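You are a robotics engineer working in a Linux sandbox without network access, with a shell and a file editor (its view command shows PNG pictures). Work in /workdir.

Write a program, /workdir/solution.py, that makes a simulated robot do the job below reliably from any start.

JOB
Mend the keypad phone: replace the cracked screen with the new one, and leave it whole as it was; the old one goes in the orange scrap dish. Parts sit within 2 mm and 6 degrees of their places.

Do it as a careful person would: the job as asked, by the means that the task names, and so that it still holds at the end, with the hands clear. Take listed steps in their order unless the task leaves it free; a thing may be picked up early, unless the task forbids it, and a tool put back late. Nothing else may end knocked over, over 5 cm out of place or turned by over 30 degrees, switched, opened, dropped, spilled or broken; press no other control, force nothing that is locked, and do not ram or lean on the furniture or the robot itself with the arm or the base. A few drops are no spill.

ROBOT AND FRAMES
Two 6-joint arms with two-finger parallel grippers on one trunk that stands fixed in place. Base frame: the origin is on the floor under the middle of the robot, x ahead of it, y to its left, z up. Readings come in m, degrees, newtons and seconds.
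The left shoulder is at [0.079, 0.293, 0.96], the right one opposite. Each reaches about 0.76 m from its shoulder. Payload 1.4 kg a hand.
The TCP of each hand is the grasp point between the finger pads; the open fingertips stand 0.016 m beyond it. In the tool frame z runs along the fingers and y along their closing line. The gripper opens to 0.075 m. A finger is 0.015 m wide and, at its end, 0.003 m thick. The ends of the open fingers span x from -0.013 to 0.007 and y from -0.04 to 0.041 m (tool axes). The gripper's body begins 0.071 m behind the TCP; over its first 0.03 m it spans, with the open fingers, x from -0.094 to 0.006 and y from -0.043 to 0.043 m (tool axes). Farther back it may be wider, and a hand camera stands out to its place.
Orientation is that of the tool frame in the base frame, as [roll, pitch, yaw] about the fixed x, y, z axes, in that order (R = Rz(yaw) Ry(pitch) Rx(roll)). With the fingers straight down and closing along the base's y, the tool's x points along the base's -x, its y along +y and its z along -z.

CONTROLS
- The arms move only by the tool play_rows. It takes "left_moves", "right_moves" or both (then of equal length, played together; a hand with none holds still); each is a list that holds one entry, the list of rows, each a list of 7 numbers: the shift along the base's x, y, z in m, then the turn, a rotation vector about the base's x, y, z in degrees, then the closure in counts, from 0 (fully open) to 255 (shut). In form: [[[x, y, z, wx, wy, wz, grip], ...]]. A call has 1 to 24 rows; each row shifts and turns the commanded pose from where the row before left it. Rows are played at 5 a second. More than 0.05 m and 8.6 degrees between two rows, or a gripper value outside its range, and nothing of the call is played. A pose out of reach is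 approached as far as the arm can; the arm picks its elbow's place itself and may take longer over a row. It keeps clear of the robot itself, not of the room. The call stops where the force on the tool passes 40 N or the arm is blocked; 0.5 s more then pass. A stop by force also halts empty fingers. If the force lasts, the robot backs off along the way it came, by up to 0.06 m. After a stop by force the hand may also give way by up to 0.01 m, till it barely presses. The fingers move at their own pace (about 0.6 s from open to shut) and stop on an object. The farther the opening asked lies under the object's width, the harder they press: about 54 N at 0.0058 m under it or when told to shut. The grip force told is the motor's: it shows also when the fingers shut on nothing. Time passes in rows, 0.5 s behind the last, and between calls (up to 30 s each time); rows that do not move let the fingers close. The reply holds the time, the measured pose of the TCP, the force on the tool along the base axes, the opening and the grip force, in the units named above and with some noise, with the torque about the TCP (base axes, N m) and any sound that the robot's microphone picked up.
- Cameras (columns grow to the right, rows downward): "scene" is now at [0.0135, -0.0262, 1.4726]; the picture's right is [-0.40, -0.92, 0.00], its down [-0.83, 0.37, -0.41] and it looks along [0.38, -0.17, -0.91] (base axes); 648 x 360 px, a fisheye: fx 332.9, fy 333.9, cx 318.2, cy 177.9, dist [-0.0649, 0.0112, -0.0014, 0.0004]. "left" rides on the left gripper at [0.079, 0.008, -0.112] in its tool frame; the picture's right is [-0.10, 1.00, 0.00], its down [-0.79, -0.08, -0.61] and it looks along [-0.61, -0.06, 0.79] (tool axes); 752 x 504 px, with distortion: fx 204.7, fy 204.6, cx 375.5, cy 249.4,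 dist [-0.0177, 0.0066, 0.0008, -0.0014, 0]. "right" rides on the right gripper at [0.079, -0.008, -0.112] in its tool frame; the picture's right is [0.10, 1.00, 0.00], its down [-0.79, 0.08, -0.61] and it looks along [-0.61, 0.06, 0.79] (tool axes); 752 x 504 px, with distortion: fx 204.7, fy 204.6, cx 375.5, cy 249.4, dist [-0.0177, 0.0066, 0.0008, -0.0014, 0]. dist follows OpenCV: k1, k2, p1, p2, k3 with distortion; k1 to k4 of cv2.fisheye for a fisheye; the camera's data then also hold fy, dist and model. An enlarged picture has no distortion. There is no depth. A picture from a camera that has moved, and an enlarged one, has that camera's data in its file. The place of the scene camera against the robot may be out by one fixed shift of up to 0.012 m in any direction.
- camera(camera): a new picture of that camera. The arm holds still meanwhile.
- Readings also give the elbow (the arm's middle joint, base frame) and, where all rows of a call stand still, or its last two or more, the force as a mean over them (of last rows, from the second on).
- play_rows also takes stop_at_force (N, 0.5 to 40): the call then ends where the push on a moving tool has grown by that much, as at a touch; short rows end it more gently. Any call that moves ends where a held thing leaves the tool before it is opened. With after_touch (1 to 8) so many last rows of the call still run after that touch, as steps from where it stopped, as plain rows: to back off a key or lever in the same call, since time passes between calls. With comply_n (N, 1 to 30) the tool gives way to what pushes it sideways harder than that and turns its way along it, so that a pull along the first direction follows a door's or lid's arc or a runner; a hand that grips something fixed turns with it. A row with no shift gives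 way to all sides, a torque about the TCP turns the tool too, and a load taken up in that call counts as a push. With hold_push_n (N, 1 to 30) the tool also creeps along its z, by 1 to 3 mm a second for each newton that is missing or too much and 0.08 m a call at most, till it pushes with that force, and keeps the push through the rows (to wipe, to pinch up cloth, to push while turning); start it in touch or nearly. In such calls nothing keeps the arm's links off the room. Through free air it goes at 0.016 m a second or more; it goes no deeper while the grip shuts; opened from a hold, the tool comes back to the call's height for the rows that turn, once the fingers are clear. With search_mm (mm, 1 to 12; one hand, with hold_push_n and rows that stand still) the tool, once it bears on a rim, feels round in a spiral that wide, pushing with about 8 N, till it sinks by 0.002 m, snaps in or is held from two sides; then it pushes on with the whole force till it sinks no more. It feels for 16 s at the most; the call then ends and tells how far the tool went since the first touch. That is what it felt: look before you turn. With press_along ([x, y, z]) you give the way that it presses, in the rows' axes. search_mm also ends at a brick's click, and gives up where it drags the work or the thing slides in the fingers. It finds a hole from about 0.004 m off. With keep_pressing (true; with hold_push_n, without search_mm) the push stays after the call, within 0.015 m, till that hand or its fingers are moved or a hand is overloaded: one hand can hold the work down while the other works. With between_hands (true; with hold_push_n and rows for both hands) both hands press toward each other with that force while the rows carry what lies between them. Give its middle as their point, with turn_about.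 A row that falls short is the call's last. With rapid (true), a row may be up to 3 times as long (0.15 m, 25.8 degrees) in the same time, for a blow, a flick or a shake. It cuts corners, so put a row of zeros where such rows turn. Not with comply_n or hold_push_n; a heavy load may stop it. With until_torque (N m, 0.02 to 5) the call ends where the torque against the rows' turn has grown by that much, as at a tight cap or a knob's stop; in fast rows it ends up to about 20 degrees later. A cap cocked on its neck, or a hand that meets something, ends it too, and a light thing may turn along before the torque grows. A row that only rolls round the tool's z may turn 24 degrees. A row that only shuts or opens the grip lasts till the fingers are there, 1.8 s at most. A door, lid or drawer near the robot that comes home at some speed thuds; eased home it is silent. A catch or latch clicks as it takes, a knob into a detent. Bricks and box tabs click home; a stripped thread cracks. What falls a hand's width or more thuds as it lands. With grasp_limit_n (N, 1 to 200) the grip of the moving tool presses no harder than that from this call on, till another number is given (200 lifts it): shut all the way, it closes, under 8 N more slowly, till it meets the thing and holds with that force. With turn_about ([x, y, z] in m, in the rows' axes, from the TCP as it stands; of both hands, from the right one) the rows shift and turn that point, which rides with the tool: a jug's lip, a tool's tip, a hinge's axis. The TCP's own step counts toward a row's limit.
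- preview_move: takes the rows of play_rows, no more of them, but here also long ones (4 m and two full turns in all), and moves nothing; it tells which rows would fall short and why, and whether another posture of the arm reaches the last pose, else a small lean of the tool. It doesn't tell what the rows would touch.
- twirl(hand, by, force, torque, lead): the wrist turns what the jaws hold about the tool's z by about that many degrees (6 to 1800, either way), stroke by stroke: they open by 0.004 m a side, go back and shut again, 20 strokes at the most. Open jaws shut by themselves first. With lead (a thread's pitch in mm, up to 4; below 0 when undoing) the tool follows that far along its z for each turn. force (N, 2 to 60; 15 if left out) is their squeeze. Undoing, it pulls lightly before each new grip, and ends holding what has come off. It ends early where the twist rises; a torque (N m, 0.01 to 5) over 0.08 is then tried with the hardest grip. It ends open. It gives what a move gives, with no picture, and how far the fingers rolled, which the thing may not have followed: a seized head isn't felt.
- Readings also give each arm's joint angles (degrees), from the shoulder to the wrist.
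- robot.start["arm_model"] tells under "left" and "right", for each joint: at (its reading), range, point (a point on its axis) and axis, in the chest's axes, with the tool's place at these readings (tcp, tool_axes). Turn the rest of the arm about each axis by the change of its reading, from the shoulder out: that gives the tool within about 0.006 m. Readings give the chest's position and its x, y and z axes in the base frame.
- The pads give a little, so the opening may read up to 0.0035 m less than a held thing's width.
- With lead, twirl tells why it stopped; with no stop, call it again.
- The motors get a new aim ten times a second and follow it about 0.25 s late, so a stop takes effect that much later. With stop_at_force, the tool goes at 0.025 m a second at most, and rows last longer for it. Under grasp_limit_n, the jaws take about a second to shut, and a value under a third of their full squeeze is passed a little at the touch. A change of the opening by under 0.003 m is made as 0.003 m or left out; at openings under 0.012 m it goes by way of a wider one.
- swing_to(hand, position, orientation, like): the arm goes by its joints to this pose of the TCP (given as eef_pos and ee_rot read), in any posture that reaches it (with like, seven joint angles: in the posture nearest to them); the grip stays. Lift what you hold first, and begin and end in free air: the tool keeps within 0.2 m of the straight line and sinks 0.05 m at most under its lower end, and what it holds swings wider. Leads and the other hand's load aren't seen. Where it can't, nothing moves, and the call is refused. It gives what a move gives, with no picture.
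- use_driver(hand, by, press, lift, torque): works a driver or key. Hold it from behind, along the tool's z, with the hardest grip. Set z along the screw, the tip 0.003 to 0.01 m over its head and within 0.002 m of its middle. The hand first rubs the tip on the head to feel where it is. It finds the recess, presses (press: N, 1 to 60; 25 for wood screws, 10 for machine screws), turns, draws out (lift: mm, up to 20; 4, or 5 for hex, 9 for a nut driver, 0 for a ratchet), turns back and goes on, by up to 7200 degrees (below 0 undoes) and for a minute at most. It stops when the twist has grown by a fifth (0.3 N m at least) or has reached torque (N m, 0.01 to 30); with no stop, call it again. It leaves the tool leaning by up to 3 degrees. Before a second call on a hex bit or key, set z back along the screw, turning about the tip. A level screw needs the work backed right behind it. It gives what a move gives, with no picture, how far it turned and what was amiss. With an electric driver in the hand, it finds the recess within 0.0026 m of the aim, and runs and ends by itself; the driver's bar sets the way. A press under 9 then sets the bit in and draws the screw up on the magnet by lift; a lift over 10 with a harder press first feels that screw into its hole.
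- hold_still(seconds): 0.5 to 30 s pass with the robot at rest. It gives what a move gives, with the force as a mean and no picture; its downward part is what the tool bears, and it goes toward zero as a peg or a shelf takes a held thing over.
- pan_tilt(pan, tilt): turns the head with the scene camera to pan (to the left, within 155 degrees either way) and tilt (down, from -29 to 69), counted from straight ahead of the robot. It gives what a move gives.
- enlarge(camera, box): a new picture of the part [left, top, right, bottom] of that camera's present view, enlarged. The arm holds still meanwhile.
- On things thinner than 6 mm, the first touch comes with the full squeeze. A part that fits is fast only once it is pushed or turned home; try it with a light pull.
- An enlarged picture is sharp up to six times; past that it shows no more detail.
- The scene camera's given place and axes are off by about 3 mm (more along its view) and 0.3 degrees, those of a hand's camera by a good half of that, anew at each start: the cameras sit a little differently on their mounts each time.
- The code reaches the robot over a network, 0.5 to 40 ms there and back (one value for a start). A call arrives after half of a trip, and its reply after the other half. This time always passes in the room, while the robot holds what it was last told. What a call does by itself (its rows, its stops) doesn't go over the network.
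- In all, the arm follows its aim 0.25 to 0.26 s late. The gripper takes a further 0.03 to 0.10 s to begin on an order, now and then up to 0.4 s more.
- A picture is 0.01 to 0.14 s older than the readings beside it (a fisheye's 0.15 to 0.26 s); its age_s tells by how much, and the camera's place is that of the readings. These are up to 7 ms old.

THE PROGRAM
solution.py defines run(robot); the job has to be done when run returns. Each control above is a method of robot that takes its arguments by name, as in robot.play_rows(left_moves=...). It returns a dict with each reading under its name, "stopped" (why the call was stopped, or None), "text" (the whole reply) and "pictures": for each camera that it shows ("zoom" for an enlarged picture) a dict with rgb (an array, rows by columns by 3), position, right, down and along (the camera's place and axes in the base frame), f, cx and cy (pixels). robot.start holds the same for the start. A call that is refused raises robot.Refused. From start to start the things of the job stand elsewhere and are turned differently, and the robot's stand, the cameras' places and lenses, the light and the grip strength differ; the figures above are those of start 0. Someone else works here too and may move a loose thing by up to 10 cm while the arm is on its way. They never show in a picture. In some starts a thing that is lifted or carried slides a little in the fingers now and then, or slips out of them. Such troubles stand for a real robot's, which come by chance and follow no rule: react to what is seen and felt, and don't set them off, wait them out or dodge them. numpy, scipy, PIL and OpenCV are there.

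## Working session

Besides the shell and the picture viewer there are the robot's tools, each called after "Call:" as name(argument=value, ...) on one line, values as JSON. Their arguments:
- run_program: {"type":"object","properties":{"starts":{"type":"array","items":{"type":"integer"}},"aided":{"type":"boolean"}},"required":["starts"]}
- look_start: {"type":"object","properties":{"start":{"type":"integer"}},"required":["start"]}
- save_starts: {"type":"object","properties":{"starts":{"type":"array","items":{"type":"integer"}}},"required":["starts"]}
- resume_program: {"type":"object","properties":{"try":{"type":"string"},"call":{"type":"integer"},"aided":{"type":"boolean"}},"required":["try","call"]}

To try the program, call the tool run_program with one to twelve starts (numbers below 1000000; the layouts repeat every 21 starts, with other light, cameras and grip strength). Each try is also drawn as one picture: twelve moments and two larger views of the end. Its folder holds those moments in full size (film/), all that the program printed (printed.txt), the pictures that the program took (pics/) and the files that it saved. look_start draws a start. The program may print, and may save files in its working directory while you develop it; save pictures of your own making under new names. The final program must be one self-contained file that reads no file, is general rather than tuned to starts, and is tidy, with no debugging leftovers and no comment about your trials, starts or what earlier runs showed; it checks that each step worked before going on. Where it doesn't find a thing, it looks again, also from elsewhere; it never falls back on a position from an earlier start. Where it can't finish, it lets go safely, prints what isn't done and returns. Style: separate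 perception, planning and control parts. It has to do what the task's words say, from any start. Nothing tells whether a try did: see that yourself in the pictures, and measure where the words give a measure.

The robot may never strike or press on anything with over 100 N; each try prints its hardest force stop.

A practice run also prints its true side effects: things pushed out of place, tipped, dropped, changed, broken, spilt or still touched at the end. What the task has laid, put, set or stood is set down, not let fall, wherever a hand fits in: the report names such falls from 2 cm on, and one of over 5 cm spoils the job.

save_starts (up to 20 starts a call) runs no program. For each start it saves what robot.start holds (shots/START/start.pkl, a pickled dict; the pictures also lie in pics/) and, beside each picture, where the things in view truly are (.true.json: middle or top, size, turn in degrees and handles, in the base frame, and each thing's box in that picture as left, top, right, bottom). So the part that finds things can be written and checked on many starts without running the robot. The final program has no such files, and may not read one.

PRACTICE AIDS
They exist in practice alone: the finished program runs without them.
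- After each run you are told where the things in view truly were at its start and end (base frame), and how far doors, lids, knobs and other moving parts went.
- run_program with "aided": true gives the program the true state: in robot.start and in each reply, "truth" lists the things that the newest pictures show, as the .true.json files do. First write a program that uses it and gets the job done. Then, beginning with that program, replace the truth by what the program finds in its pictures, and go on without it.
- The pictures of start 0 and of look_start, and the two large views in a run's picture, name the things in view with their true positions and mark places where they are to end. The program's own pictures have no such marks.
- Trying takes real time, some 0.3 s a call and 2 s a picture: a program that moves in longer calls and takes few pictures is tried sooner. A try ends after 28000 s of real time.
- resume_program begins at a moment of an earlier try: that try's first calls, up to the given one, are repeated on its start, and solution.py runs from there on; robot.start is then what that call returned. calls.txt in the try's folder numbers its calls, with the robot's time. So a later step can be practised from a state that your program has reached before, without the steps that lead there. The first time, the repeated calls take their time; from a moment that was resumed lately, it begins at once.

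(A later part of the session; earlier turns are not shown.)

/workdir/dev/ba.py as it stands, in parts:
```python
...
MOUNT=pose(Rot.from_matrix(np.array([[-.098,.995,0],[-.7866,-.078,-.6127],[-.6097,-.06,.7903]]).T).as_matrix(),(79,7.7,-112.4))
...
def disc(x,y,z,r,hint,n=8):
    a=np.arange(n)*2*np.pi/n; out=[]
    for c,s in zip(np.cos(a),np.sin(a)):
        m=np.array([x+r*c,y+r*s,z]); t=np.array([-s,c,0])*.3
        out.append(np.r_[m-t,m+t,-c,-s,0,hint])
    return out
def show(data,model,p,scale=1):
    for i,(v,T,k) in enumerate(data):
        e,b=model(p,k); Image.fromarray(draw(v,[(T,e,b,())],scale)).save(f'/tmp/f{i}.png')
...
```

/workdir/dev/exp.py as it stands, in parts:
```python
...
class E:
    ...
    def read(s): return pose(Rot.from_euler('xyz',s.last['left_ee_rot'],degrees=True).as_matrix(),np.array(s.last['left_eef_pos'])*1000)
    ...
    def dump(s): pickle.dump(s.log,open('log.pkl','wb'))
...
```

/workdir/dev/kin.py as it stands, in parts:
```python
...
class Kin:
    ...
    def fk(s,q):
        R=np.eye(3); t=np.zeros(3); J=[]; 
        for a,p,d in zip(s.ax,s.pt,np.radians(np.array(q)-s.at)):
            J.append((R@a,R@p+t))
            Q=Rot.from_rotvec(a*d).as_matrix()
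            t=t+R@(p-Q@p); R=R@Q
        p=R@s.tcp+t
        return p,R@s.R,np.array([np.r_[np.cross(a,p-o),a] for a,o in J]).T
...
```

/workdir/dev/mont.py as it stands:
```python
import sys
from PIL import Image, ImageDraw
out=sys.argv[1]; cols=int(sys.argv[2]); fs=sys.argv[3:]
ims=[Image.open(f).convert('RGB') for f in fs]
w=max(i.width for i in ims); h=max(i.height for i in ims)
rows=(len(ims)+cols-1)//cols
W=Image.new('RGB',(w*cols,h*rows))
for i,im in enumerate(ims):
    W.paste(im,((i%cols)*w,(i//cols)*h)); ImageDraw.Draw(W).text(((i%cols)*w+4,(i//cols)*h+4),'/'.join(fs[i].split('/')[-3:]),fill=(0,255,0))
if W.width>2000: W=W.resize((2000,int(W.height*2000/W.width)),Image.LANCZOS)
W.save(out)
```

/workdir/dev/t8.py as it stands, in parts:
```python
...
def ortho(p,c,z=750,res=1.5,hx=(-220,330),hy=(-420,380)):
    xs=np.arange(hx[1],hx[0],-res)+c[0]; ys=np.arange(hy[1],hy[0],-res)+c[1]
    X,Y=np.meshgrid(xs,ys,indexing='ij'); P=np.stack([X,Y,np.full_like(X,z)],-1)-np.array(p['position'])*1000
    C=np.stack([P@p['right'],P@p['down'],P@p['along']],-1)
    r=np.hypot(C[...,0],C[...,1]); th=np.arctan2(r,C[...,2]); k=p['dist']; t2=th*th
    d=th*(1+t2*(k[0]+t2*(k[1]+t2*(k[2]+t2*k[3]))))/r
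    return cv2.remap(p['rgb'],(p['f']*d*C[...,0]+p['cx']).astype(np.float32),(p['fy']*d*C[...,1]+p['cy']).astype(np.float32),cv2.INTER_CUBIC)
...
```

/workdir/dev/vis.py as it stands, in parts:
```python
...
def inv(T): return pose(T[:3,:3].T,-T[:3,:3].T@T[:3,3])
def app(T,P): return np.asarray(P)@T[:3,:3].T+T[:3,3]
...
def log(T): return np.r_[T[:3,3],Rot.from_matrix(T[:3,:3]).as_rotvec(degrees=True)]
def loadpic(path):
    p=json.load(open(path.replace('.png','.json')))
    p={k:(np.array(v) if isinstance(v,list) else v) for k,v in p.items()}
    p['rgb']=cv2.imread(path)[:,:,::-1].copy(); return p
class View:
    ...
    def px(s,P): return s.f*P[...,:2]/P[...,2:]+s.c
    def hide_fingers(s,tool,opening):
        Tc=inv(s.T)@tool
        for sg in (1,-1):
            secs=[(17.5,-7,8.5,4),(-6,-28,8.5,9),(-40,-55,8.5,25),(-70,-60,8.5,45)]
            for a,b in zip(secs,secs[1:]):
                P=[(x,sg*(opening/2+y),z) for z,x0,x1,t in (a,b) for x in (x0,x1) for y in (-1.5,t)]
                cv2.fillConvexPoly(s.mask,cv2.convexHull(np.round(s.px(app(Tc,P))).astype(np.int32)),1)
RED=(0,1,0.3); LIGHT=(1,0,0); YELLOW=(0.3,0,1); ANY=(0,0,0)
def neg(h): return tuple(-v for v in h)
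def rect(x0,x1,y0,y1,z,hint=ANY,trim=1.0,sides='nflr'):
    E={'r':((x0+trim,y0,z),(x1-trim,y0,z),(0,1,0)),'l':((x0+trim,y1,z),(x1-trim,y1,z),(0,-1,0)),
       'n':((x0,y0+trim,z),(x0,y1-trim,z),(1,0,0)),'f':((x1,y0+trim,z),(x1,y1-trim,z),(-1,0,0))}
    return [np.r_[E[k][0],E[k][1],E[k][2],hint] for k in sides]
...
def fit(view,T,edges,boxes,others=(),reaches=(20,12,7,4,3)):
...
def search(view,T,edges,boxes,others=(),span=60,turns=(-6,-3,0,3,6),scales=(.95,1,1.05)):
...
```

View /tmp/m.png

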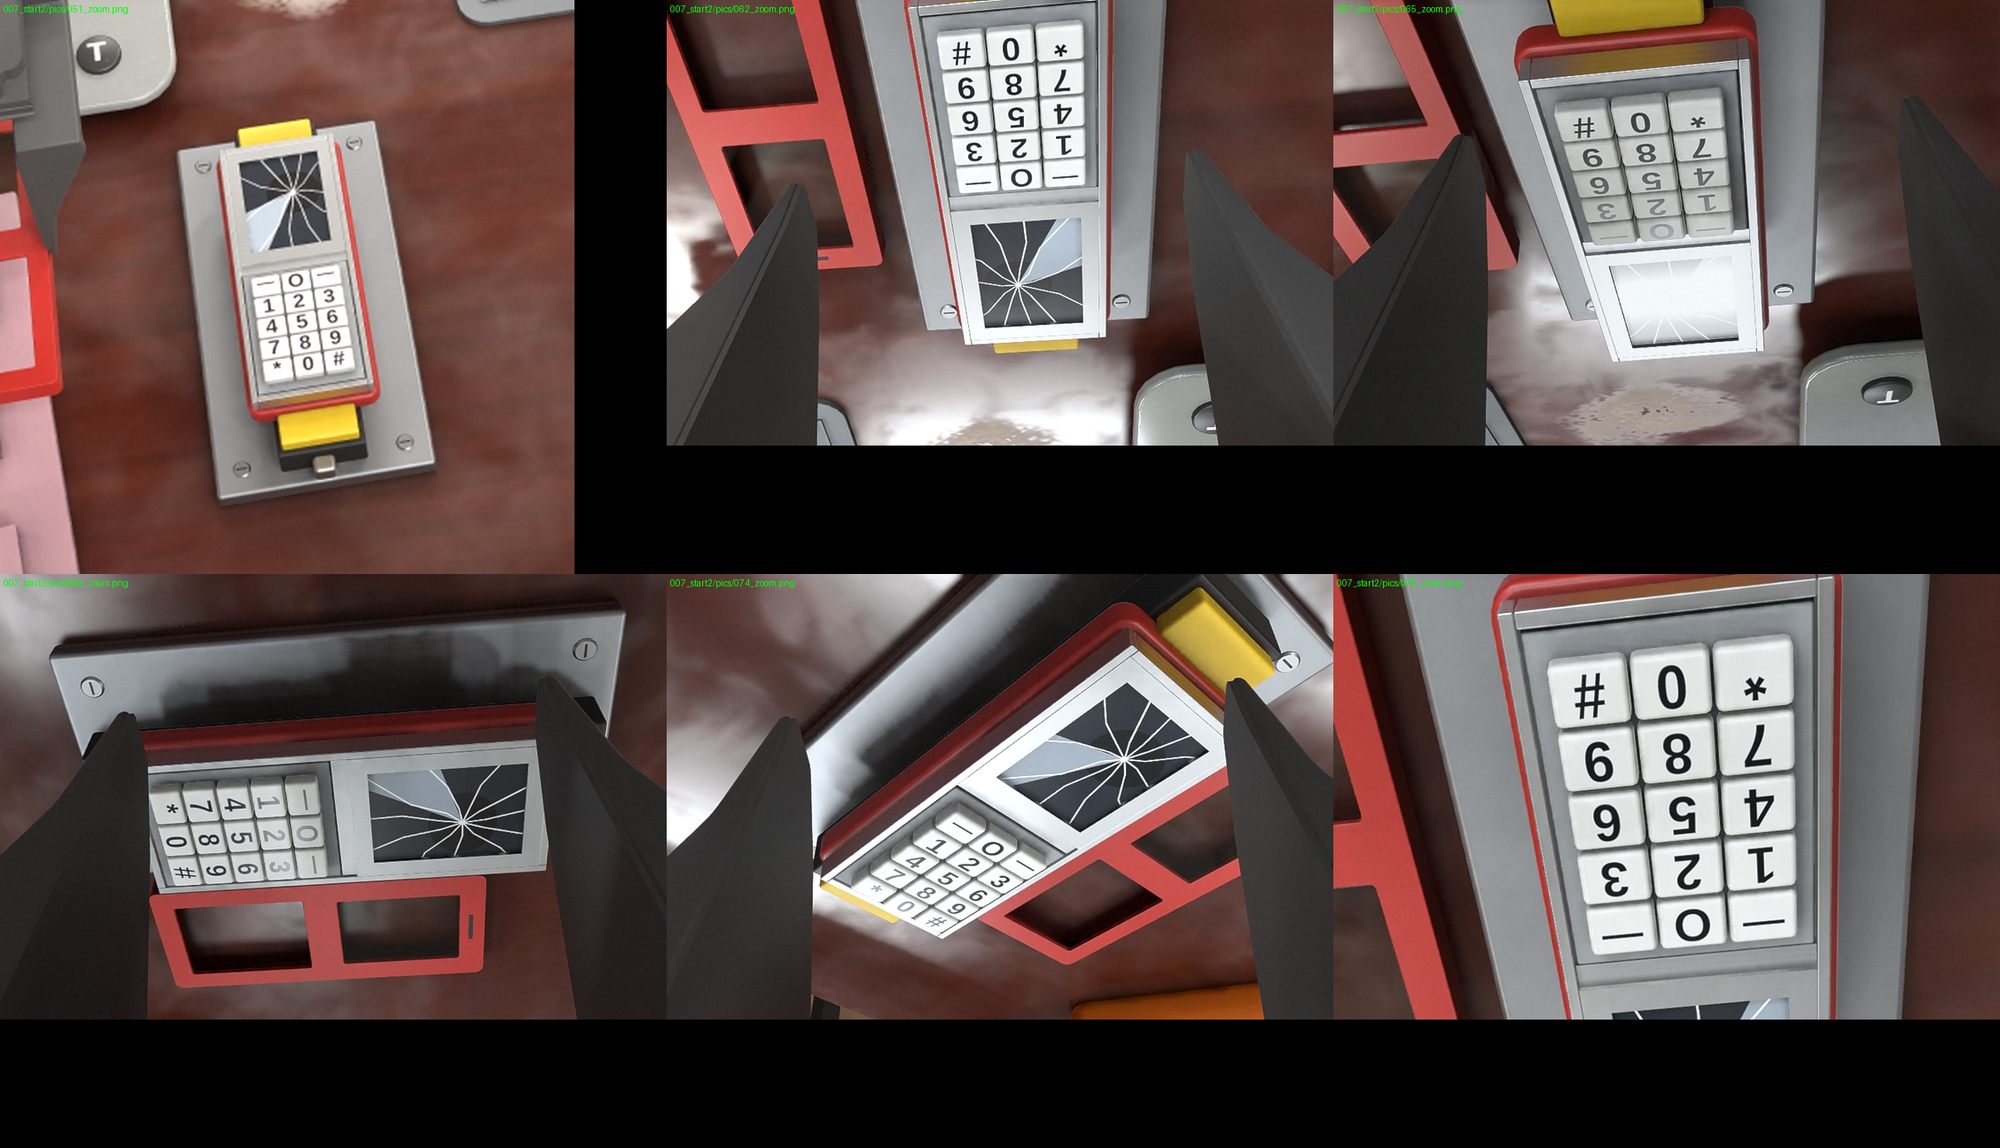

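View /tmp/m2.png

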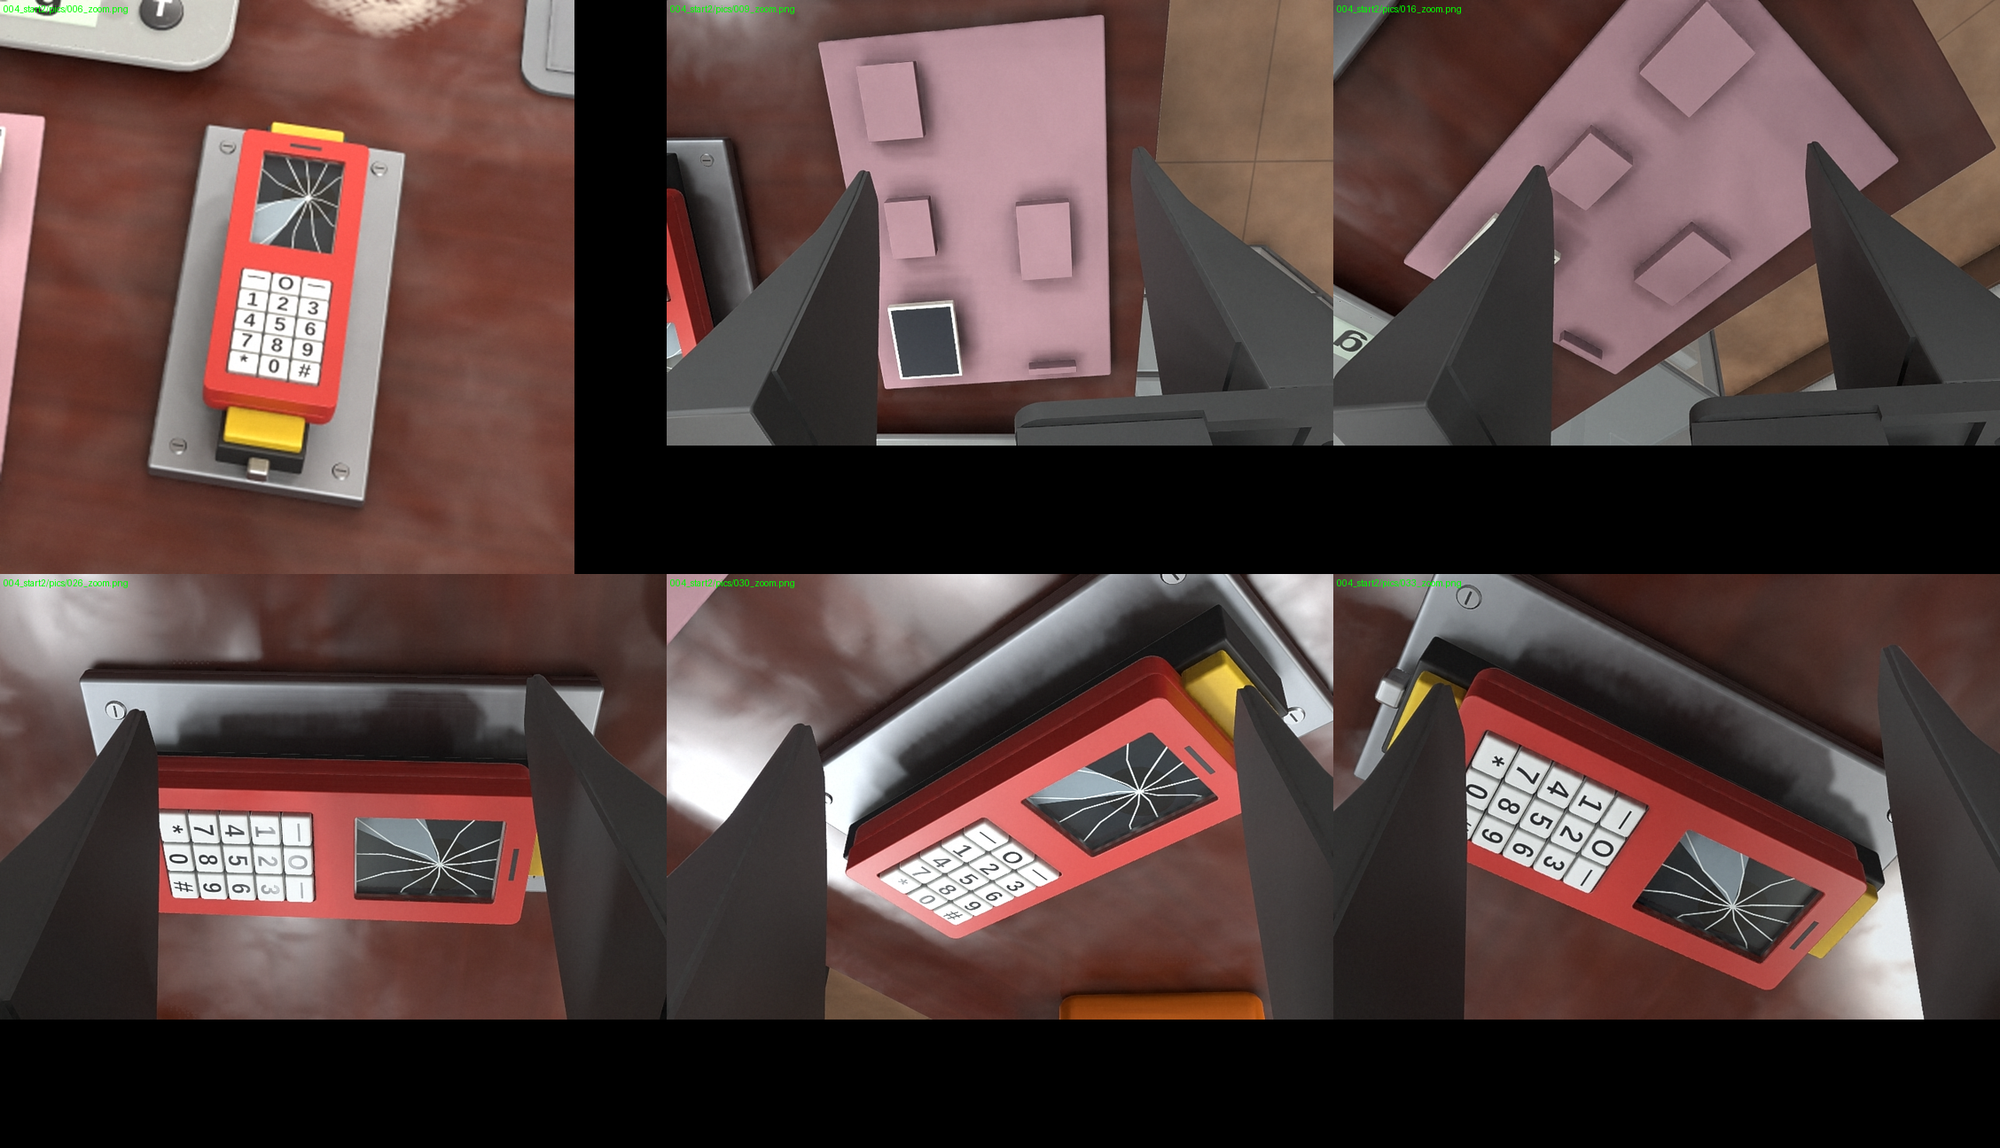

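```bash
cd /workdir/dev; sed -n 1,30p t7.py; ls t*.py; grep -l 004_start2 *.py; cat t5.py t6.py
```

```text
from ba import *
import pickle
from PIL import Image
MOUNT=pose(Rot.from_matrix(np.array([[-.098,.995,0],[-.7866,-.078,-.6127],[-.6097,-.06,.7903]]).T).as_matrix(),(79,7.7,-112.4))
L=pickle.load(open('/workdir/runs/007_start2/log.pkl','rb'))
data=[]
W=flat(415,0,750)
for i,(n,k,r) in enumerate(L):
    if n=='view':
        V=View(L[i-1][2]['pictures']['zoom']); V.hide_fingers(V.T@inv(MOUNT)@pose(p=(3.7-5.5,1,.7)),k['opening']*1000)
        data.append([V,inv(k['cam'])@W,0])
p=dict(fl=54,fw=22,ft=36.7,w0=7.5,w1=46.5,ww=14.5,kx0=-48,kx1=-6,kw=16,kt=40,sb=22.4,sw=23.3,pz=7.9,px=75,pw=39.8,b0=1,fb=30.3,j0=56,j1=68,jw=14,jt=28)
def model(p,k):
    e=rect(-p['fl'],p['fl'],-p['fw'],p['fw'],p['ft'],ANY,1)+rect(p['w0'],p['w1'],-p['ww'],p['ww'],p['ft'],neg(LIGHT))+rect(-55.5,55.5,-p['sw'],p['sw'],p['sb'],RED,4)+rect(-p['px'],p['px'],-p['pw'],p['pw'],p['pz'],ANY,2)
    e+=rect(-p['fl'],p['fl'],-p['fw'],p['fw'],p['fb'],neg(RED),1)
    e+=rect(p['j0'],p['j1'],-p['jw'],p['jw'],p['jt'],YELLOW,1,'flr')+rect(-p['j1'],-p['j0'],-p['jw'],p['jw'],p['jt'],YELLOW,1,'nlr')
    return e,[(-p['fl'],p['fl'],-p['fw'],p['fw'],30,p['ft']),(-55.5,55.5,-23.3,23.3,22.4,30.3),(-75,75,-40,40,0,8),(-68,68,-14,14,22,27),(-71,71,-16,16,0,22),(-48,-6,-16,16,30,40)]
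for d in data:
    e,b=model(p,0); d[1]=search(d[0],d[1],e,b,span=90); d[1],q,n=fit(d[0],d[1],e,b); print(q,n)
p=ba(data,model,p,['fw','w0','w1','ww','sb','sw','pz','px','pw','fb','j1','jw','jt'])
for i,(v,T,_) in enumerate(data):
    e,b=model(p,0); Image.fromarray(draw(v,[(T,e,b,())],1)).save(f'/tmp/f{i}.png')
pickle.dump((data,p),open('/tmp/frame_ba.pkl','wb'))
t1.py
t10.py
t11.py
t12.py
t2.py
t3.py
t4.py
t5.py
t6.py
t7.py
t8.py
t9.py
ortho.py
t2.py
t4.py
import sys; sys.path.insert(0,'/workdir/dev')
from vis import *; from kin import *
D=pickle.load(open('runs/009_start2/id.pkl','rb')); st=pickle.load(open('shots/2/start.pkl','rb')); K=Kin(st,'left')
def plot(ax,xs,ys,cs,xr,yr,title):
    im=np.full((330,500,3),255,np.uint8)
    f=lambda x,y:(int((x-xr[0])/(xr[1]-xr[0])*500),int(330-(y-yr[0])/(yr[1]-yr[0])*330))
    for t in np.arange(np.ceil(yr[0]*5)/5,yr[1],.2): cv2.line(im,f(xr[0],t),f(xr[1],t),(220,220,220)); cv2.putText(im,'%.1f'%t,f(xr[0],t),0,.35,(0,0,0))
    for t in np.arange(np.ceil(xr[0]),xr[1],.5): cv2.line(im,f(t,yr[0]),f(t,yr[1]),(220,220,220)); cv2.putText(im,'%.1f'%t,f(t,yr[0]+.02),0,.35,(0,0,0))
    for x,y,c in zip(xs,ys,cs): cv2.circle(im,f(x,y),3,c,-1)
    cv2.putText(im,title,(60,15),0,.5,(0,0,0)); ax.append(im)
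col={1:(0,0,255),4:(0,160,0),10:(255,0,0)}
A=[]
for j in range(6):
    plot(A,[d['qc'][j]-d['q0'][j] for d in D],[d['qc'][j]-d['q'][j] for d in D],[col[d['n']] for d in D],(-2.5,2.5),(-1,1),f'j{j+1}: lag vs demand')
DH=[d for d in D if d['H'] is not None]
qt=np.array([K.ik((d['H']@pose(p=(-3.7,-1,-16.2)))[:3,3]/1000,d['H'][:3,:3],d['q'])[0]-d['q'] for d in DH]); print(qt.mean(0),qt.std(0))
for j in range(6):
    plot(A,[d['q'][j]-d['q0'][j] for d in DH],qt[:,j]-qt[:,j].mean(),[col[d['n']] for d in DH],(-2.5,2.5),(-.5,.5),f'j{j+1}: true-read vs move')
cv2.imwrite('/tmp/a.png',np.vstack([np.hstack(A[i:i+3]) for i in (0,3,6,9)]))
import sys; sys.path.insert(0,'/workdir/dev')
from vis import *; from kin import *
D=pickle.load(open('runs/009_start2/id.pkl','rb')); st=pickle.load(open('shots/2/start.pkl','rb')); K=Kin(st,'left')
qc=np.array([d['qc'] for d in D]); q=np.array([d['q'] for d in D]); qc0=np.array([d['qc0'] for d in D]); q0=np.array([d['q0'] for d in D])
lag=qc-q; print('q',q.mean(0),'lag mean',lag.mean(0),'sd',lag.std(0)); print(np.corrcoef(lag.T))
def reg(name,X,Y):
    X=np.c_[X,np.ones(len(X))]; B=np.linalg.lstsq(X,Y,rcond=None)[0]; print(name,'res',(Y-X@B).std(0)); print(B.T); return Y-X@B
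r=reg('dcmd, prevlag',np.c_[qc-qc0,qc0-q0],lag)
r=reg('dcmd, prevlag,qc',np.c_[qc-qc0,qc0-q0,qc-qc.mean(0)],lag); print(np.corrcoef(r.T))
J=K.fk(q.mean(0))[2]*np.pi/180; J[:3]*=1000; J[3:]*=180/np.pi; print(J)
print('cart lag sd',(lag@J.T).std(0),'res',(r@J.T).std(0))
for i in range(30): print(D[i]['n'],'dc',qc[i]-qc0[i],'lag',lag[i],'cart',(J@lag[i]),D[i]['F'])
```

```bash
mkdir -p /workdir/src; cd /workdir/src; cat > a_geometry.py <<'EOF'
"""Replace the cracked screen of a keypad phone that is clamped in a vise.

The cover and the screen frame (with the keypad in it) come off, the cracked screen goes into the
orange dish, the new one into the pocket, and frame and cover are pressed back on. Every step is
steered and checked by fitting edge models of the parts to the camera's pictures.

Lengths are in mm, angles in degrees and forces in N. A pose is a 4 x 4 matrix.
"""
import itertools
from dataclasses import dataclass, replace

import cv2
import numpy as np
from scipy.spatial.transform import Rotation

# ======================================================================================
# Geometry
# ======================================================================================


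def pose(rotation=np.eye(3), position=(0, 0, 0)):
    result = np.eye(4)
    result[:3, :3], result[:3, 3] = rotation, position
    return result


def rotation_by(vector):
    return cv2.Rodrigues(np.radians(np.asarray(vector, float)))[0]


def twist(motion):
    """The pose made of a shift and a rotation vector."""
    return pose(rotation_by(motion[3:]), motion[:3])


def flat(x=0.0, y=0.0, z=0.0, yaw=0.0):
    return twist((x, y, z, 0, 0, yaw))


def inverse(T):
    return pose(T[:3, :3].T, -T[:3, :3].T @ T[:3, 3])


def apply(T, points):
    return np.asarray(points) @ T[:3, :3].T + T[:3, 3]


def difference(goal, now):
    """The shift and the rotation vector, in the common frame, that lead from one pose to another."""
    turn = Rotation.from_matrix(goal[:3, :3] @ now[:3, :3].T).as_rotvec(degrees=True)
    return np.r_[goal[:3, 3] - now[:3, 3], turn]


def moved(T, motion):
    """The pose after a shift and a turn about its own origin, both in the common frame."""
    return pose(rotation_by(motion[3:]) @ T[:3, :3], T[:3, 3] + motion[:3])


def raised(T, height):
    return flat(z=height) @ T


def offset_from(reference, T):
    """Shift and rotation vector of a pose, seen from the reference."""
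    return difference(inverse(reference) @ T, np.eye(4))


def yaw_of(T):
    return np.degrees(np.arctan2(T[1, 0], T[0, 0]))


def slant_of(T):
    return np.degrees(np.arccos(np.clip(T[2, 2], -1, 1)))


def levelled(T):
    return flat(*T[:3, 3], yaw_of(T))


def unit(vectors):
    return vectors / np.maximum(np.linalg.norm(vectors, axis=-1, keepdims=True), 1e-9)


def within(motion, tolerance):
    return bool(np.all(np.abs(motion) <= tolerance))


EOF
cat > c_perception.py <<'EOF'
# ======================================================================================
# Perception: fitting shapes to pictures
# ======================================================================================

FIXED = (1e-3,) * 6
LOOSE = (3, 3, 2, 2, 2, 3)


@dataclass(eq=False)
class Thing:
    """A shape at a pose: in the base frame or, while it is held, in the hand's frame."""
    name: str
    shape: Shape
    pose: np.ndarray
    slack: tuple = LOOSE    # how far the pose may be off, along and about its own axes
    held: bool = False
    match: float = 0.0      # the share of its visible edges that the last picture confirmed
    shown: int = 0          # how many edge points that picture could show


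class View:
    """An undistorted picture in Lab colours, with the parts that the fingers hide marked."""

    def __init__(self, picture):
        lab = cv2.cvtColor(picture["rgb"].astype(np.float32) / 255, cv2.COLOR_RGB2Lab)
        self.lab = cv2.GaussianBlur(lab, (0, 0), 0.8)
        self.f = picture["f"]
        self.centre = np.array([picture["cx"], picture["cy"]])
        self.clear = np.zeros(lab.shape[:2], np.uint8)
        self.clear[6:-6, 6:-6] = 1

    def pixels(self, points):
        return self.f * points[..., :2] / np.maximum(points[..., 2:], 1) + self.centre

    def hide(self, points):
        hull = cv2.convexHull(np.round(self.pixels(points)).astype(np.int32))
        cv2.fillConvexPoly(self.clear, hull, 0)

    def shows(self, points):
        size = np.array(self.clear.shape[::-1])
        column, row = np.clip(self.pixels(points), 0, size - 1).astype(int).T
        return (self.clear[row, column] > 0) & (points[:, 2] > 20)

    def from_above(self, image, T, half, cell):
        """The image as it falls on the xy plane of T (camera frame), `half` cells to each side."""
        lens = np.array([[self.f, 0, self.centre[0]], [0, self.f, self.centre[1]], [0, 0, 1]])
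        corner = apply(T, (-half * cell, -half * cell, 0))
        mapping = lens @ np.column_stack([T[:3, 0] * cell, T[:3, 1] * cell, corner])
        return cv2.warpPerspective(image, mapping, (2 * half + 1,) * 2,
                                   flags=cv2.INTER_LINEAR | cv2.WARP_INVERSE_MAP)


def camera_pose(picture):
    axes = np.column_stack([picture["right"], picture["down"], picture["along"]])
    return pose(Rotation.from_matrix(axes).as_matrix(), 1000 * np.array(picture["position"]))


def hidden_by(shape, T, points, margin):
    """Which of the points (camera frame) lie behind the solids of a shape at T."""
    local = apply(inverse(T), points)[:, None]
    rays = unit(inverse(T)[:3, 3] - local)
    rays[np.abs(rays) < 1e-9] = 1e-9
    low = (shape.solids[:, :, 0] - margin - local) / rays
    high = (shape.solids[:, :, 1] + margin - local) / rays
    enter, leave = np.minimum(low, high).max(axis=2), np.maximum(low, high).min(axis=2)
    return (leave > np.maximum(enter, 1.2 if margin > 0 else 0)).any(axis=1)


def edge_points(shape, T, counts):
    """Evenly spread points of the edges that the shape does not hide itself, and their edges."""
    edge = np.repeat(np.arange(len(counts)), counts)
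    share = np.concatenate([(np.arange(n) + 0.5) / n for n in counts])
    points = shape.start[edge] + share[:, None] * (shape.end - shape.start)[edge]
    keep = ~hidden_by(shape, T, apply(T, points), -0.35)
    return points[keep], edge[keep]


def rise(change, hint):
    """How strongly a change of colour runs the way of the hint; without a hint any way counts."""
    along = np.maximum((change * hint).sum(axis=-1), 0)
    return np.where(hint.any(axis=-1), along, np.linalg.norm(change, axis=-1))


class Trace:
    """The steps of colour that a picture has across the visible edges of one shape."""

    def __init__(self, view, shape, T, others, reach):
        self.view, self.reach = view, reach
        spans = view.pixels(apply(T, shape.end)) - view.pixels(apply(T, shape.start))
        counts = np.clip(np.linalg.norm(spans, axis=1) / 9, 1, 60).astype(int)
        points, edge = edge_points(shape, T, counts)
        keep = view.shows(apply(T, points))
        for other, where in others:
            keep &= ~hidden_by(other, where, apply(T, points), 0.4)
        self.points, edge = points[keep], edge[keep]
        if not keep.any():
            return
        self.base = view.pixels(apply(T, self.points))
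        along = unit(spans[edge])
        across = along[:, ::-1] * (-1, 1)
        inside = view.pixels(apply(T, self.points + 0.1 * shape.inward[edge])) - self.base
        self.across = across * np.sign((inside * across).sum(axis=1, keepdims=True))

        steps = np.arange(-reach - 2, reach + 2.01, 0.5)
        line = self.base[:, None] + steps[None, :, None] * self.across[:, None]
        profile = np.mean([cv2.remap(view.lab, (line + k * along[:, None]).astype(np.float32), None,
                                     cv2.INTER_LINEAR, borderMode=cv2.BORDER_REPLICATE)
                           for k in (-3, -1.5, 0, 1.5, 3)], axis=0)
        strength = rise(profile[:, 2:] - profile[:, :-2], shape.hint[edge][:, None])
        before, here, after = strength[:, :-2], strength[:, 1:-1], strength[:, 2:]
        peak = (here >= before) & (here > after) & (here > 1.0)
        vertex = steps[2:-2] + 0.25 * (before - after) / np.minimum(before - 2 * here + after, -1e-6)
        self.places, self.strength = np.where(peak, vertex, 0), np.where(peak, here, 0)

    def compare(self, T):
        """With the shape at T: each point's miss in pixels, its weight, and its pixels per mm."""
        points = apply(T, self.points)
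        place = ((self.view.pixels(points) - self.base) * self.across).sum(axis=1)
        misses = self.places - place[:, None]
        merit = self.strength * np.exp(-0.5 * (misses / (self.reach / 1.5)) ** 2)
        best = np.arange(len(points)), merit.argmax(axis=1)
        weight = np.minimum(self.strength[best] / 4, 1) / (1 + (misses[best] / (self.reach / 5)) ** 2)
        depthwise = -(self.across * points[:, :2]).sum(axis=1) / points[:, 2]
        slope = np.column_stack([self.across, depthwise]) * self.view.f / points[:, 2:]
        return misses[best], weight, slope


def leverage(points, slope):
    return np.hstack([slope, np.radians(np.cross(points, slope))])


def adjust(view, carrier, mount, slack, things, reaches=(14, 9, 6, 4, 3)):
    """Fit the pose of the camera's carrier and those of the things to one picture, all together.

    Returns the carrier's pose and fitted copies of the things.
    """
    priors = [carrier] + [thing.pose for thing in things]
    stiffness = 1 / np.concatenate([slack] + [thing.slack for thing in things]) ** 2
    poses = list(priors)

    def in_camera():
        return [inverse(mount if thing.held else poses[0] @ mount) @ T
                for thing, T in zip(things, poses[1:])]

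    for reach in reaches:
        placed = [(thing.shape, T) for thing, T in zip(things, in_camera())]
        traces = [Trace(view, shape, T, placed[:i] + placed[i + 1:], reach)
                  for i, (shape, T) in enumerate(placed)]
        for _ in range(4):
            normal = np.diag(stiffness)
            pull = -stiffness * np.concatenate([offset_from(*pair) for pair in zip(priors, poses)])
            matches = np.zeros(len(things))
            for i, (thing, trace, T) in enumerate(zip(things, traces, in_camera())):
                if not len(trace.points):
                    continue
                miss, weight, slope = trace.compare(T)
                matches[i] = np.mean((np.abs(miss) < 1.3) & (weight > 0))
                rows = np.zeros((len(miss), len(stiffness)))
                rows[:, 6 * i + 6:6 * i + 12] = leverage(trace.points, slope @ T[:3, :3])
                if not thing.held:
                    rows[:, :6] = -leverage(apply(mount @ T, trace.points), slope @ mount[:3, :3].T)
                weighted = rows.T * weight / (0.5 * reach) ** 2
                normal += weighted @ rows
                pull += weighted @ miss
            steps = np.linalg.solve(normal, pull).reshape(-1, 6)
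            poses = [T @ twist(step) for T, step in zip(poses, steps)]
    return poses[0], [replace(thing, pose=T, match=match, shown=len(trace.points))
                      for thing, T, match, trace in zip(things, poses[1:], matches, traces)]


def candidates(view, camera, shape, guess, span, cell, turns=(0,), lifts=(0,), count=1):
    """The likeliest poses of a shape that is slid, turned and lifted about a guess."""
    reach, border = int(span / cell), int(shape.radius / cell) + 2
    size = 2 * reach + 1
    per_cell = view.f * cell / np.linalg.norm(guess[:3, 3] - camera[:3, 3])
    image = cv2.GaussianBlur(view.lab, (0, 0), 0.6 * per_cell)
    counts = np.ceil(np.linalg.norm(shape.end - shape.start, axis=1) / 9).astype(int)
    found = []
    for lift, turn in itertools.product(lifts, turns):
        trial = guess @ flat(z=lift, yaw=turn)
        T = inverse(camera) @ trial
        points, edges = edge_points(shape, T, counts)
        total = np.zeros((size, size), np.float32)
        for height in np.unique(points[:, 2]):
            plane = (T @ flat(z=height), reach + border, cell)
            top = view.from_above(image, *plane)
            unseen = cv2.erode(view.from_above(view.clear, *plane), None) == 0
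            slopes = [cv2.Sobel(top, -1, *order, scale=1 / 8) for order in ((1, 0), (0, 1))]
            for edge in np.unique(edges[points[:, 2] == height]):
                change = cv2.addWeighted(slopes[0], shape.inward[edge, 0], slopes[1], shape.inward[edge, 1], 0)
                hint = shape.hint[edge].astype(np.float32)
                score = np.maximum(change @ hint, 0) if hint.any() else np.linalg.norm(change, axis=2)
                score /= score + 2
                score[unseen] = 0.3
                for x, y in np.round(points[edges == edge, :2] / cell).astype(int) + border:
                    total += score[y:y + size, x:x + size]
        for _ in range(count):
            _, best, _, (x, y) = cv2.minMaxLoc(total)
            found.append((best / max(len(points), 1), trial @ flat((x - reach) * cell, (y - reach) * cell)))
            cv2.circle(total, (x, y), int(10 / cell), 0, -1)
    distinct = []
    for _, T in sorted(found, key=lambda item: -item[0]):
        if len(distinct) < count and not any(within(offset_from(other, T), (8, 8, 60, 90, 90, 15)) for other in distinct):
            distinct.append(T)
    return distinct


EOF
cd ../dev; cat > t13.py <<'EOF'
from ba import *
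import cv2
W=flat(415,0,750)
def views4():
    import glob
    out=[]
    for n in (19,21,23,26,28,30,33):
        p=loadpic(f'/workdir/runs/004_start2/pics/{n:03d}_zoom.png'); V=View(p)
        V.hide_fingers(V.T@inv(MOUNT)@pose(p=(3.7-5.5,1,.7)),75)
        out.append([V,V.T,'cover'])
    return out
import sys; print(open('t4.py').read())
EOF
python t13.py
```

```text
import sys; sys.path.insert(0,'/workdir/dev')
from base import *; from kin import *
np.set_printoptions(precision=2)
st=pickle.load(open('shots/2/start.pkl','rb')); K=Kin(st,'left')
L=pickle.load(open('runs/004_start2/log.pkl','rb'))
p=np.array(st['left_eef_pos']); R=Rot.from_euler('xyz',st['left_ee_rot'],degrees=True).as_matrix()
qc=K.at; 
for n,k,r in L:
    if n=='play_rows' and 'left_moves' in k:
        for row in k['left_moves'][0]:
            p=p+row[:3]; R=Rot.from_rotvec(row[3:6],degrees=True).as_matrix()@R
        pr=np.array(r['left_eef_pos']); Rr=Rot.from_euler('xyz',r['left_ee_rot'],degrees=True).as_matrix()
        qj=np.array(r['left_joint angles'])[K.idx]
        qc,e=K.ik(p,R,qj); qr,e2=K.ik(pr,Rr,qj)
        print(np.array(k['left_moves'][0][0][:3])*1000,'cmd-read',(p-pr)*1000,'dq',qc-qr,'qr',qr,'model err',qr-qj)
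```

```bash
cd /workdir/dev; cat > t13.py <<'EOF'
from ba import *
from kin import *
W=flat(415,0,750)
st=pickle.load(open('/workdir/shots/2/start.pkl','rb')); K=Kin(st,'left'); DELTA=np.array([-1.79,1.91,-2.33,4.03,-1.31,2.21])
def views(run,key,sel=slice(None),held=False):
    L=pickle.load(open(f'/workdir/runs/{run}_start2/log.pkl','rb')); out=[]; last=None
    for it in L:
        r=it[-1]
        if 'left_joint angles' in r: last=r
        if it[0]=='enlarge' and it[1]['camera']=='left':
            V=View(r['pictures']['zoom']); tool=V.T@inv(MOUNT); V.hide_fingers(tool@pose(p=(3.7-5.5,1,.7)),last['left_opening']*1000)
            if held:
                P=[(x,y,z) for x in (-23,31) for y in (-20,21) for z in (10,22)]
                cv2.fillConvexPoly(V.mask,cv2.convexHull(np.round(V.px(app(inv(MOUNT),P))).astype(np.int32)),1)
            p,R,_=K.fk(np.array(last['left_joint angles'])[K.idx]+DELTA)
            out.append([V,inv(pose(R,p*1000)@MOUNT)@W,key])
    return out[sel]
p=dict(sb=23,sw=23.8,sl=55.5,pz=8,px=75.7,pw=39.4,j0=56,j1=69,jw=14,jt=27.3,b0=-51.8,bw=19.2,bz=31.1,r0=2.6,rz=31.2,sc=27,st=35.35,gl=20.56,gw=15.45,gx=-44.2,gd=9,gy=11,gr=2.57,
 wx=64,wy=29,wz=8.5,wr=3.6, ol=22,ow=17,oz=35.1,ri=22.4,rw=17.4,rt=32.6,ro=19.3,r1=51.4,
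 fl=54,fw=21.8,ft=36.7,w0=7,w1=47,ww=15,fb=30.5,q0=-51.9,q1=-2.1,qw=19.8,k0=-48,k1=-5.5,kw=16.2,kt=39.6,
 cl=56,cw=24,ct=38.5,c0=6.5,c1=47.5,cy=15.5,d0=-48.5,d1=-4.7,dy=16.9,e0=51,e1=53,ey=6)
USE=dict(screws=False,extra=False)
def model(p,k):
    g=type('P',(),p)
    e=rect(-g.sl,g.sl,-g.sw,g.sw,g.sb,RED,4)+rect(-g.px,g.px,-g.pw,g.pw,g.pz,ANY,2)
    e+=rect(g.j0,g.j1,-g.jw,g.jw,g.jt,YELLOW,1,'flr')+rect(-g.j1,-g.j0,-g.jw,g.jw,g.jt,YELLOW,1,'nlr')
    b=[(-55.5,55.5,-23.3,23.3,22.4,30.3),(-75,75,-39.4,39.4,0,8),(-68,68,-14,14,22,27),(-71,71,-16,16,0,22)]
    if USE['screws']:
        for i in (-1,1):
            for j in (-1,1): e+=disc(i*g.wx,j*g.wy,g.wz,g.wr,ANY)
    if k in('board','pocket'):
        e+=rect(g.b0,g.r0,-g.bw,g.bw,g.bz,neg(RED),1,'nlr')+rect(g.b0,g.r0,-g.bw,g.bw,g.rz,(1,-1,.5),1,'f')
        for i in range(5):
            for j in (-1,0,1): e+=disc(g.gx+i*g.gd,j*g.gy,g.bz,g.gr,(.5,.7,.7))
        if USE['extra']: e+=rect(g.r0,g.r1,-g.ro,g.ro,g.rt,(-.5,-1,-.5),1,'flr')
    if k=='pocket' and USE['extra']:
        e+=rect(27-g.ri,27+g.ri,-g.rw,g.rw,g.bz,(.3,-1,.3),1); b+=[(2.6,4.6,-19,19,30,32.6),(2.6,51.4,-19.4,-17.4,30,32.6),(2.6,51.4,17.4,19.4,30,32.6)]
    if k=='board':
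        e+=rect(g.sc-g.gl,g.sc+g.gl,-g.gw,g.gw,g.st,neg(LIGHT),1); b+=[(5,49,-17,17,30,35)]
        if USE['extra']: e+=rect(g.sc-g.ol,g.sc+g.ol,-g.ow,g.ow,g.oz,LIGHT,1)
    if k=='frame':
        e+=rect(-g.fl,g.fl,-g.fw,g.fw,g.ft,ANY,1)+rect(g.w0,g.w1,-g.ww,g.ww,g.ft,neg(LIGHT))+rect(-g.fl,g.fl,-g.fw,g.fw,g.fb,neg(RED),1)
        b+=[(-g.fl,g.fl,-g.fw,g.fw,30,g.ft),(-48,-6,-16,16,30,g.kt)]
        if USE['extra']: e+=rect(g.q0,g.q1,-g.qw,g.qw,g.ft,neg(LIGHT),1)+rect(g.k0,g.k1,-g.kw,g.kw,g.kt,LIGHT,2)
    if k=='cover':
        e+=rect(-g.cl,g.cl,-g.cw,g.cw,g.ct,ANY,4)+rect(g.c0,g.c1,-g.cy,g.cy,g.ct,neg(RED))+rect(g.d0,g.d1,-g.dy,g.dy,g.ct,neg(RED))
        b+=[(-56,56,-24,24,30.3,g.ct),(-48,-6,-16,16,30,g.kt)]
        if USE['extra']: e+=rect(g.e0,g.e1,-g.ey,g.ey,g.ct,neg(RED),.3)
    return e,b
if __name__=='__main__':
    data=views('004','cover',slice(4,11))+views('007','frame')[-8:]+views('012','board',slice(-8,None))+views('016','pocket',slice(-7,None),True)
    for d in data:
        e,b=model(p,d[2])
        try:
            d[1]=search(d[0],d[1],e,b,span=60); d[1],q,n=fit(d[0],d[1],e,b)
        except Exception as x: q,n=0,0
        d.append(q); print(d[2],round(q,2),n,end='; ')
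    data=[d[:3] for d in data if d[3]>.6]
    for d in data: d[0].lab=d[0].lab
    pickle.dump(data,open('/tmp/all.pkl','wb'))
    USE.update(screws=True,extra=True); show(data,model,p); print(len(data))
EOF
python t13.py; python mont.py /tmp/m.png 3 /tmp/f{0,4,7,10,14,16,20,21,23}.png
```

```text
Traceback (most recent call last):
  File "/workdir/dev/t13.py", line 51, in <module>
    data=views('004','cover',slice(4,11))+views('007','frame')[-8:]+views('012','board',slice(-8,None))+views('016','pocket',slice(-7,None),True)
                                                                                                        ~~~~~^^^^^^^^^^^^^^^^^^^^^^^^^^^^^^^^^^^^
  File "/workdir/dev/t13.py", line 11, in views
    V=View(r['pictures']['zoom']); tool=V.T@inv(MOUNT); V.hide_fingers(tool@pose(p=(3.7-5.5,1,.7)),last['left_opening']*1000)
                                                                                                   ~~~~^^^^^^^^^^^^^^^^
TypeError: 'NoneType' object is not subscriptable
Traceback (most recent call last):
  File "/workdir/dev/mont.py", line 4, in <module>
    ims=[Image.open(f).convert('RGB') for f in fs]
         ~~~~~~~~~~^^^
FileNotFoundError: [Errno 2] No such file or directory: '/tmp/f10.png'
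```

View /tmp/m.png

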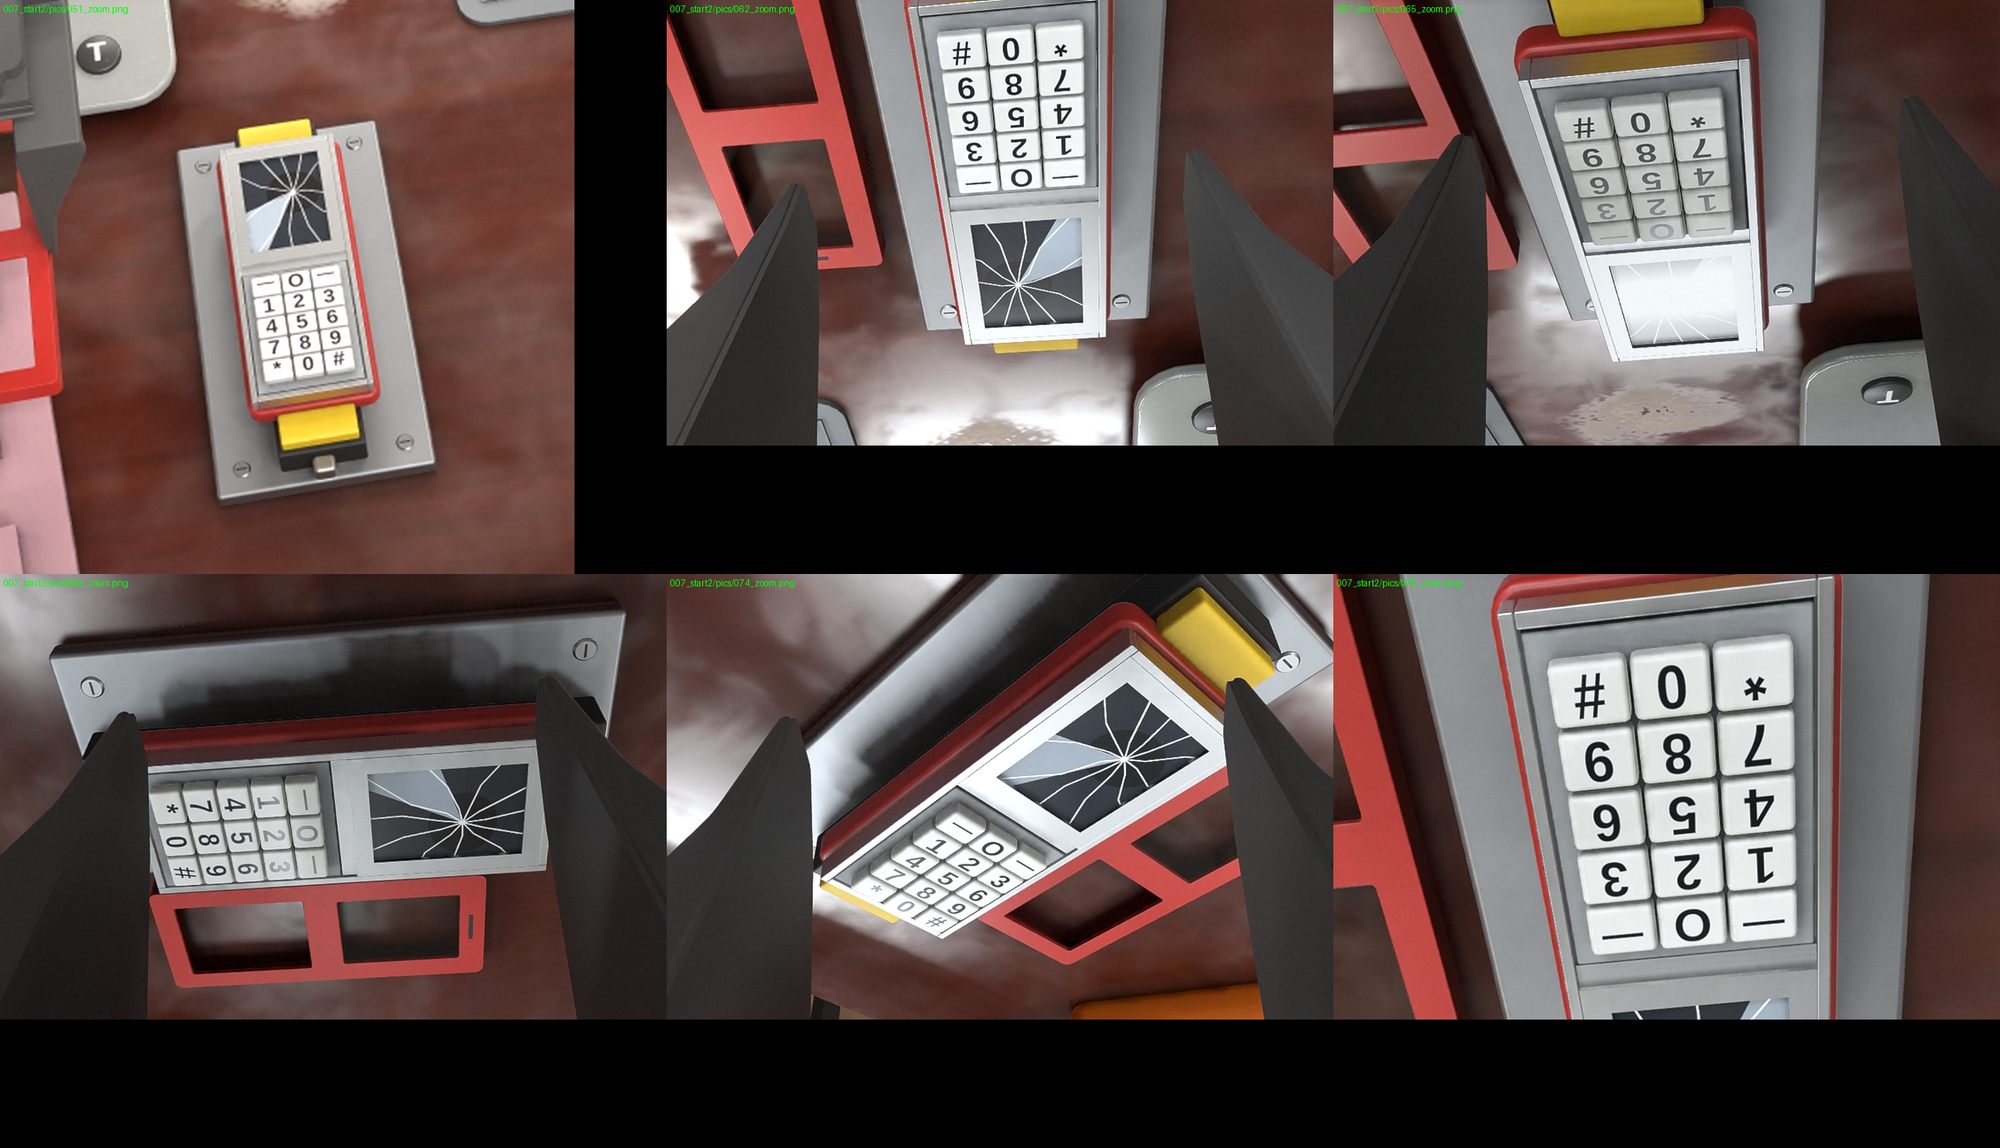

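```bash
cd /workdir/dev; sed -i "s/if it\[0\]=='enlarge' and it\[1\]\['camera'\]=='left':/if it[0]=='enlarge' and it[1]['camera']=='left' and last:/" t13.py; rm -f /tmp/f*.png; python t13.py && python mont.py /tmp/m.png 3 /tmp/f{0,4,7,10,14,16,20,21,23}.png
```

```text
cover 0.96 299; cover 0.84 294; cover 0.89 350; cover 0.88 292; cover 0.93 271; cover 0.93 304; cover 0.84 341; frame 0.73 304; frame 0.78 368; frame 0.91 368; frame 0.92 318; frame 0.97 312; frame 0.93 353; frame 0.96 380; frame 0.83 252; board 0.93 377; board 0.78 404; board 0.82 382; board 0.91 325; board 0.83 349; board 0.89 341; board 1.0 378; board 0.84 299; pocket 0.74 81; pocket 0.9 200; pocket 0.93 55; pocket 0.94 174; pocket 0.91 148; pocket 0.79 103; pocket 0.83 144; 30
```

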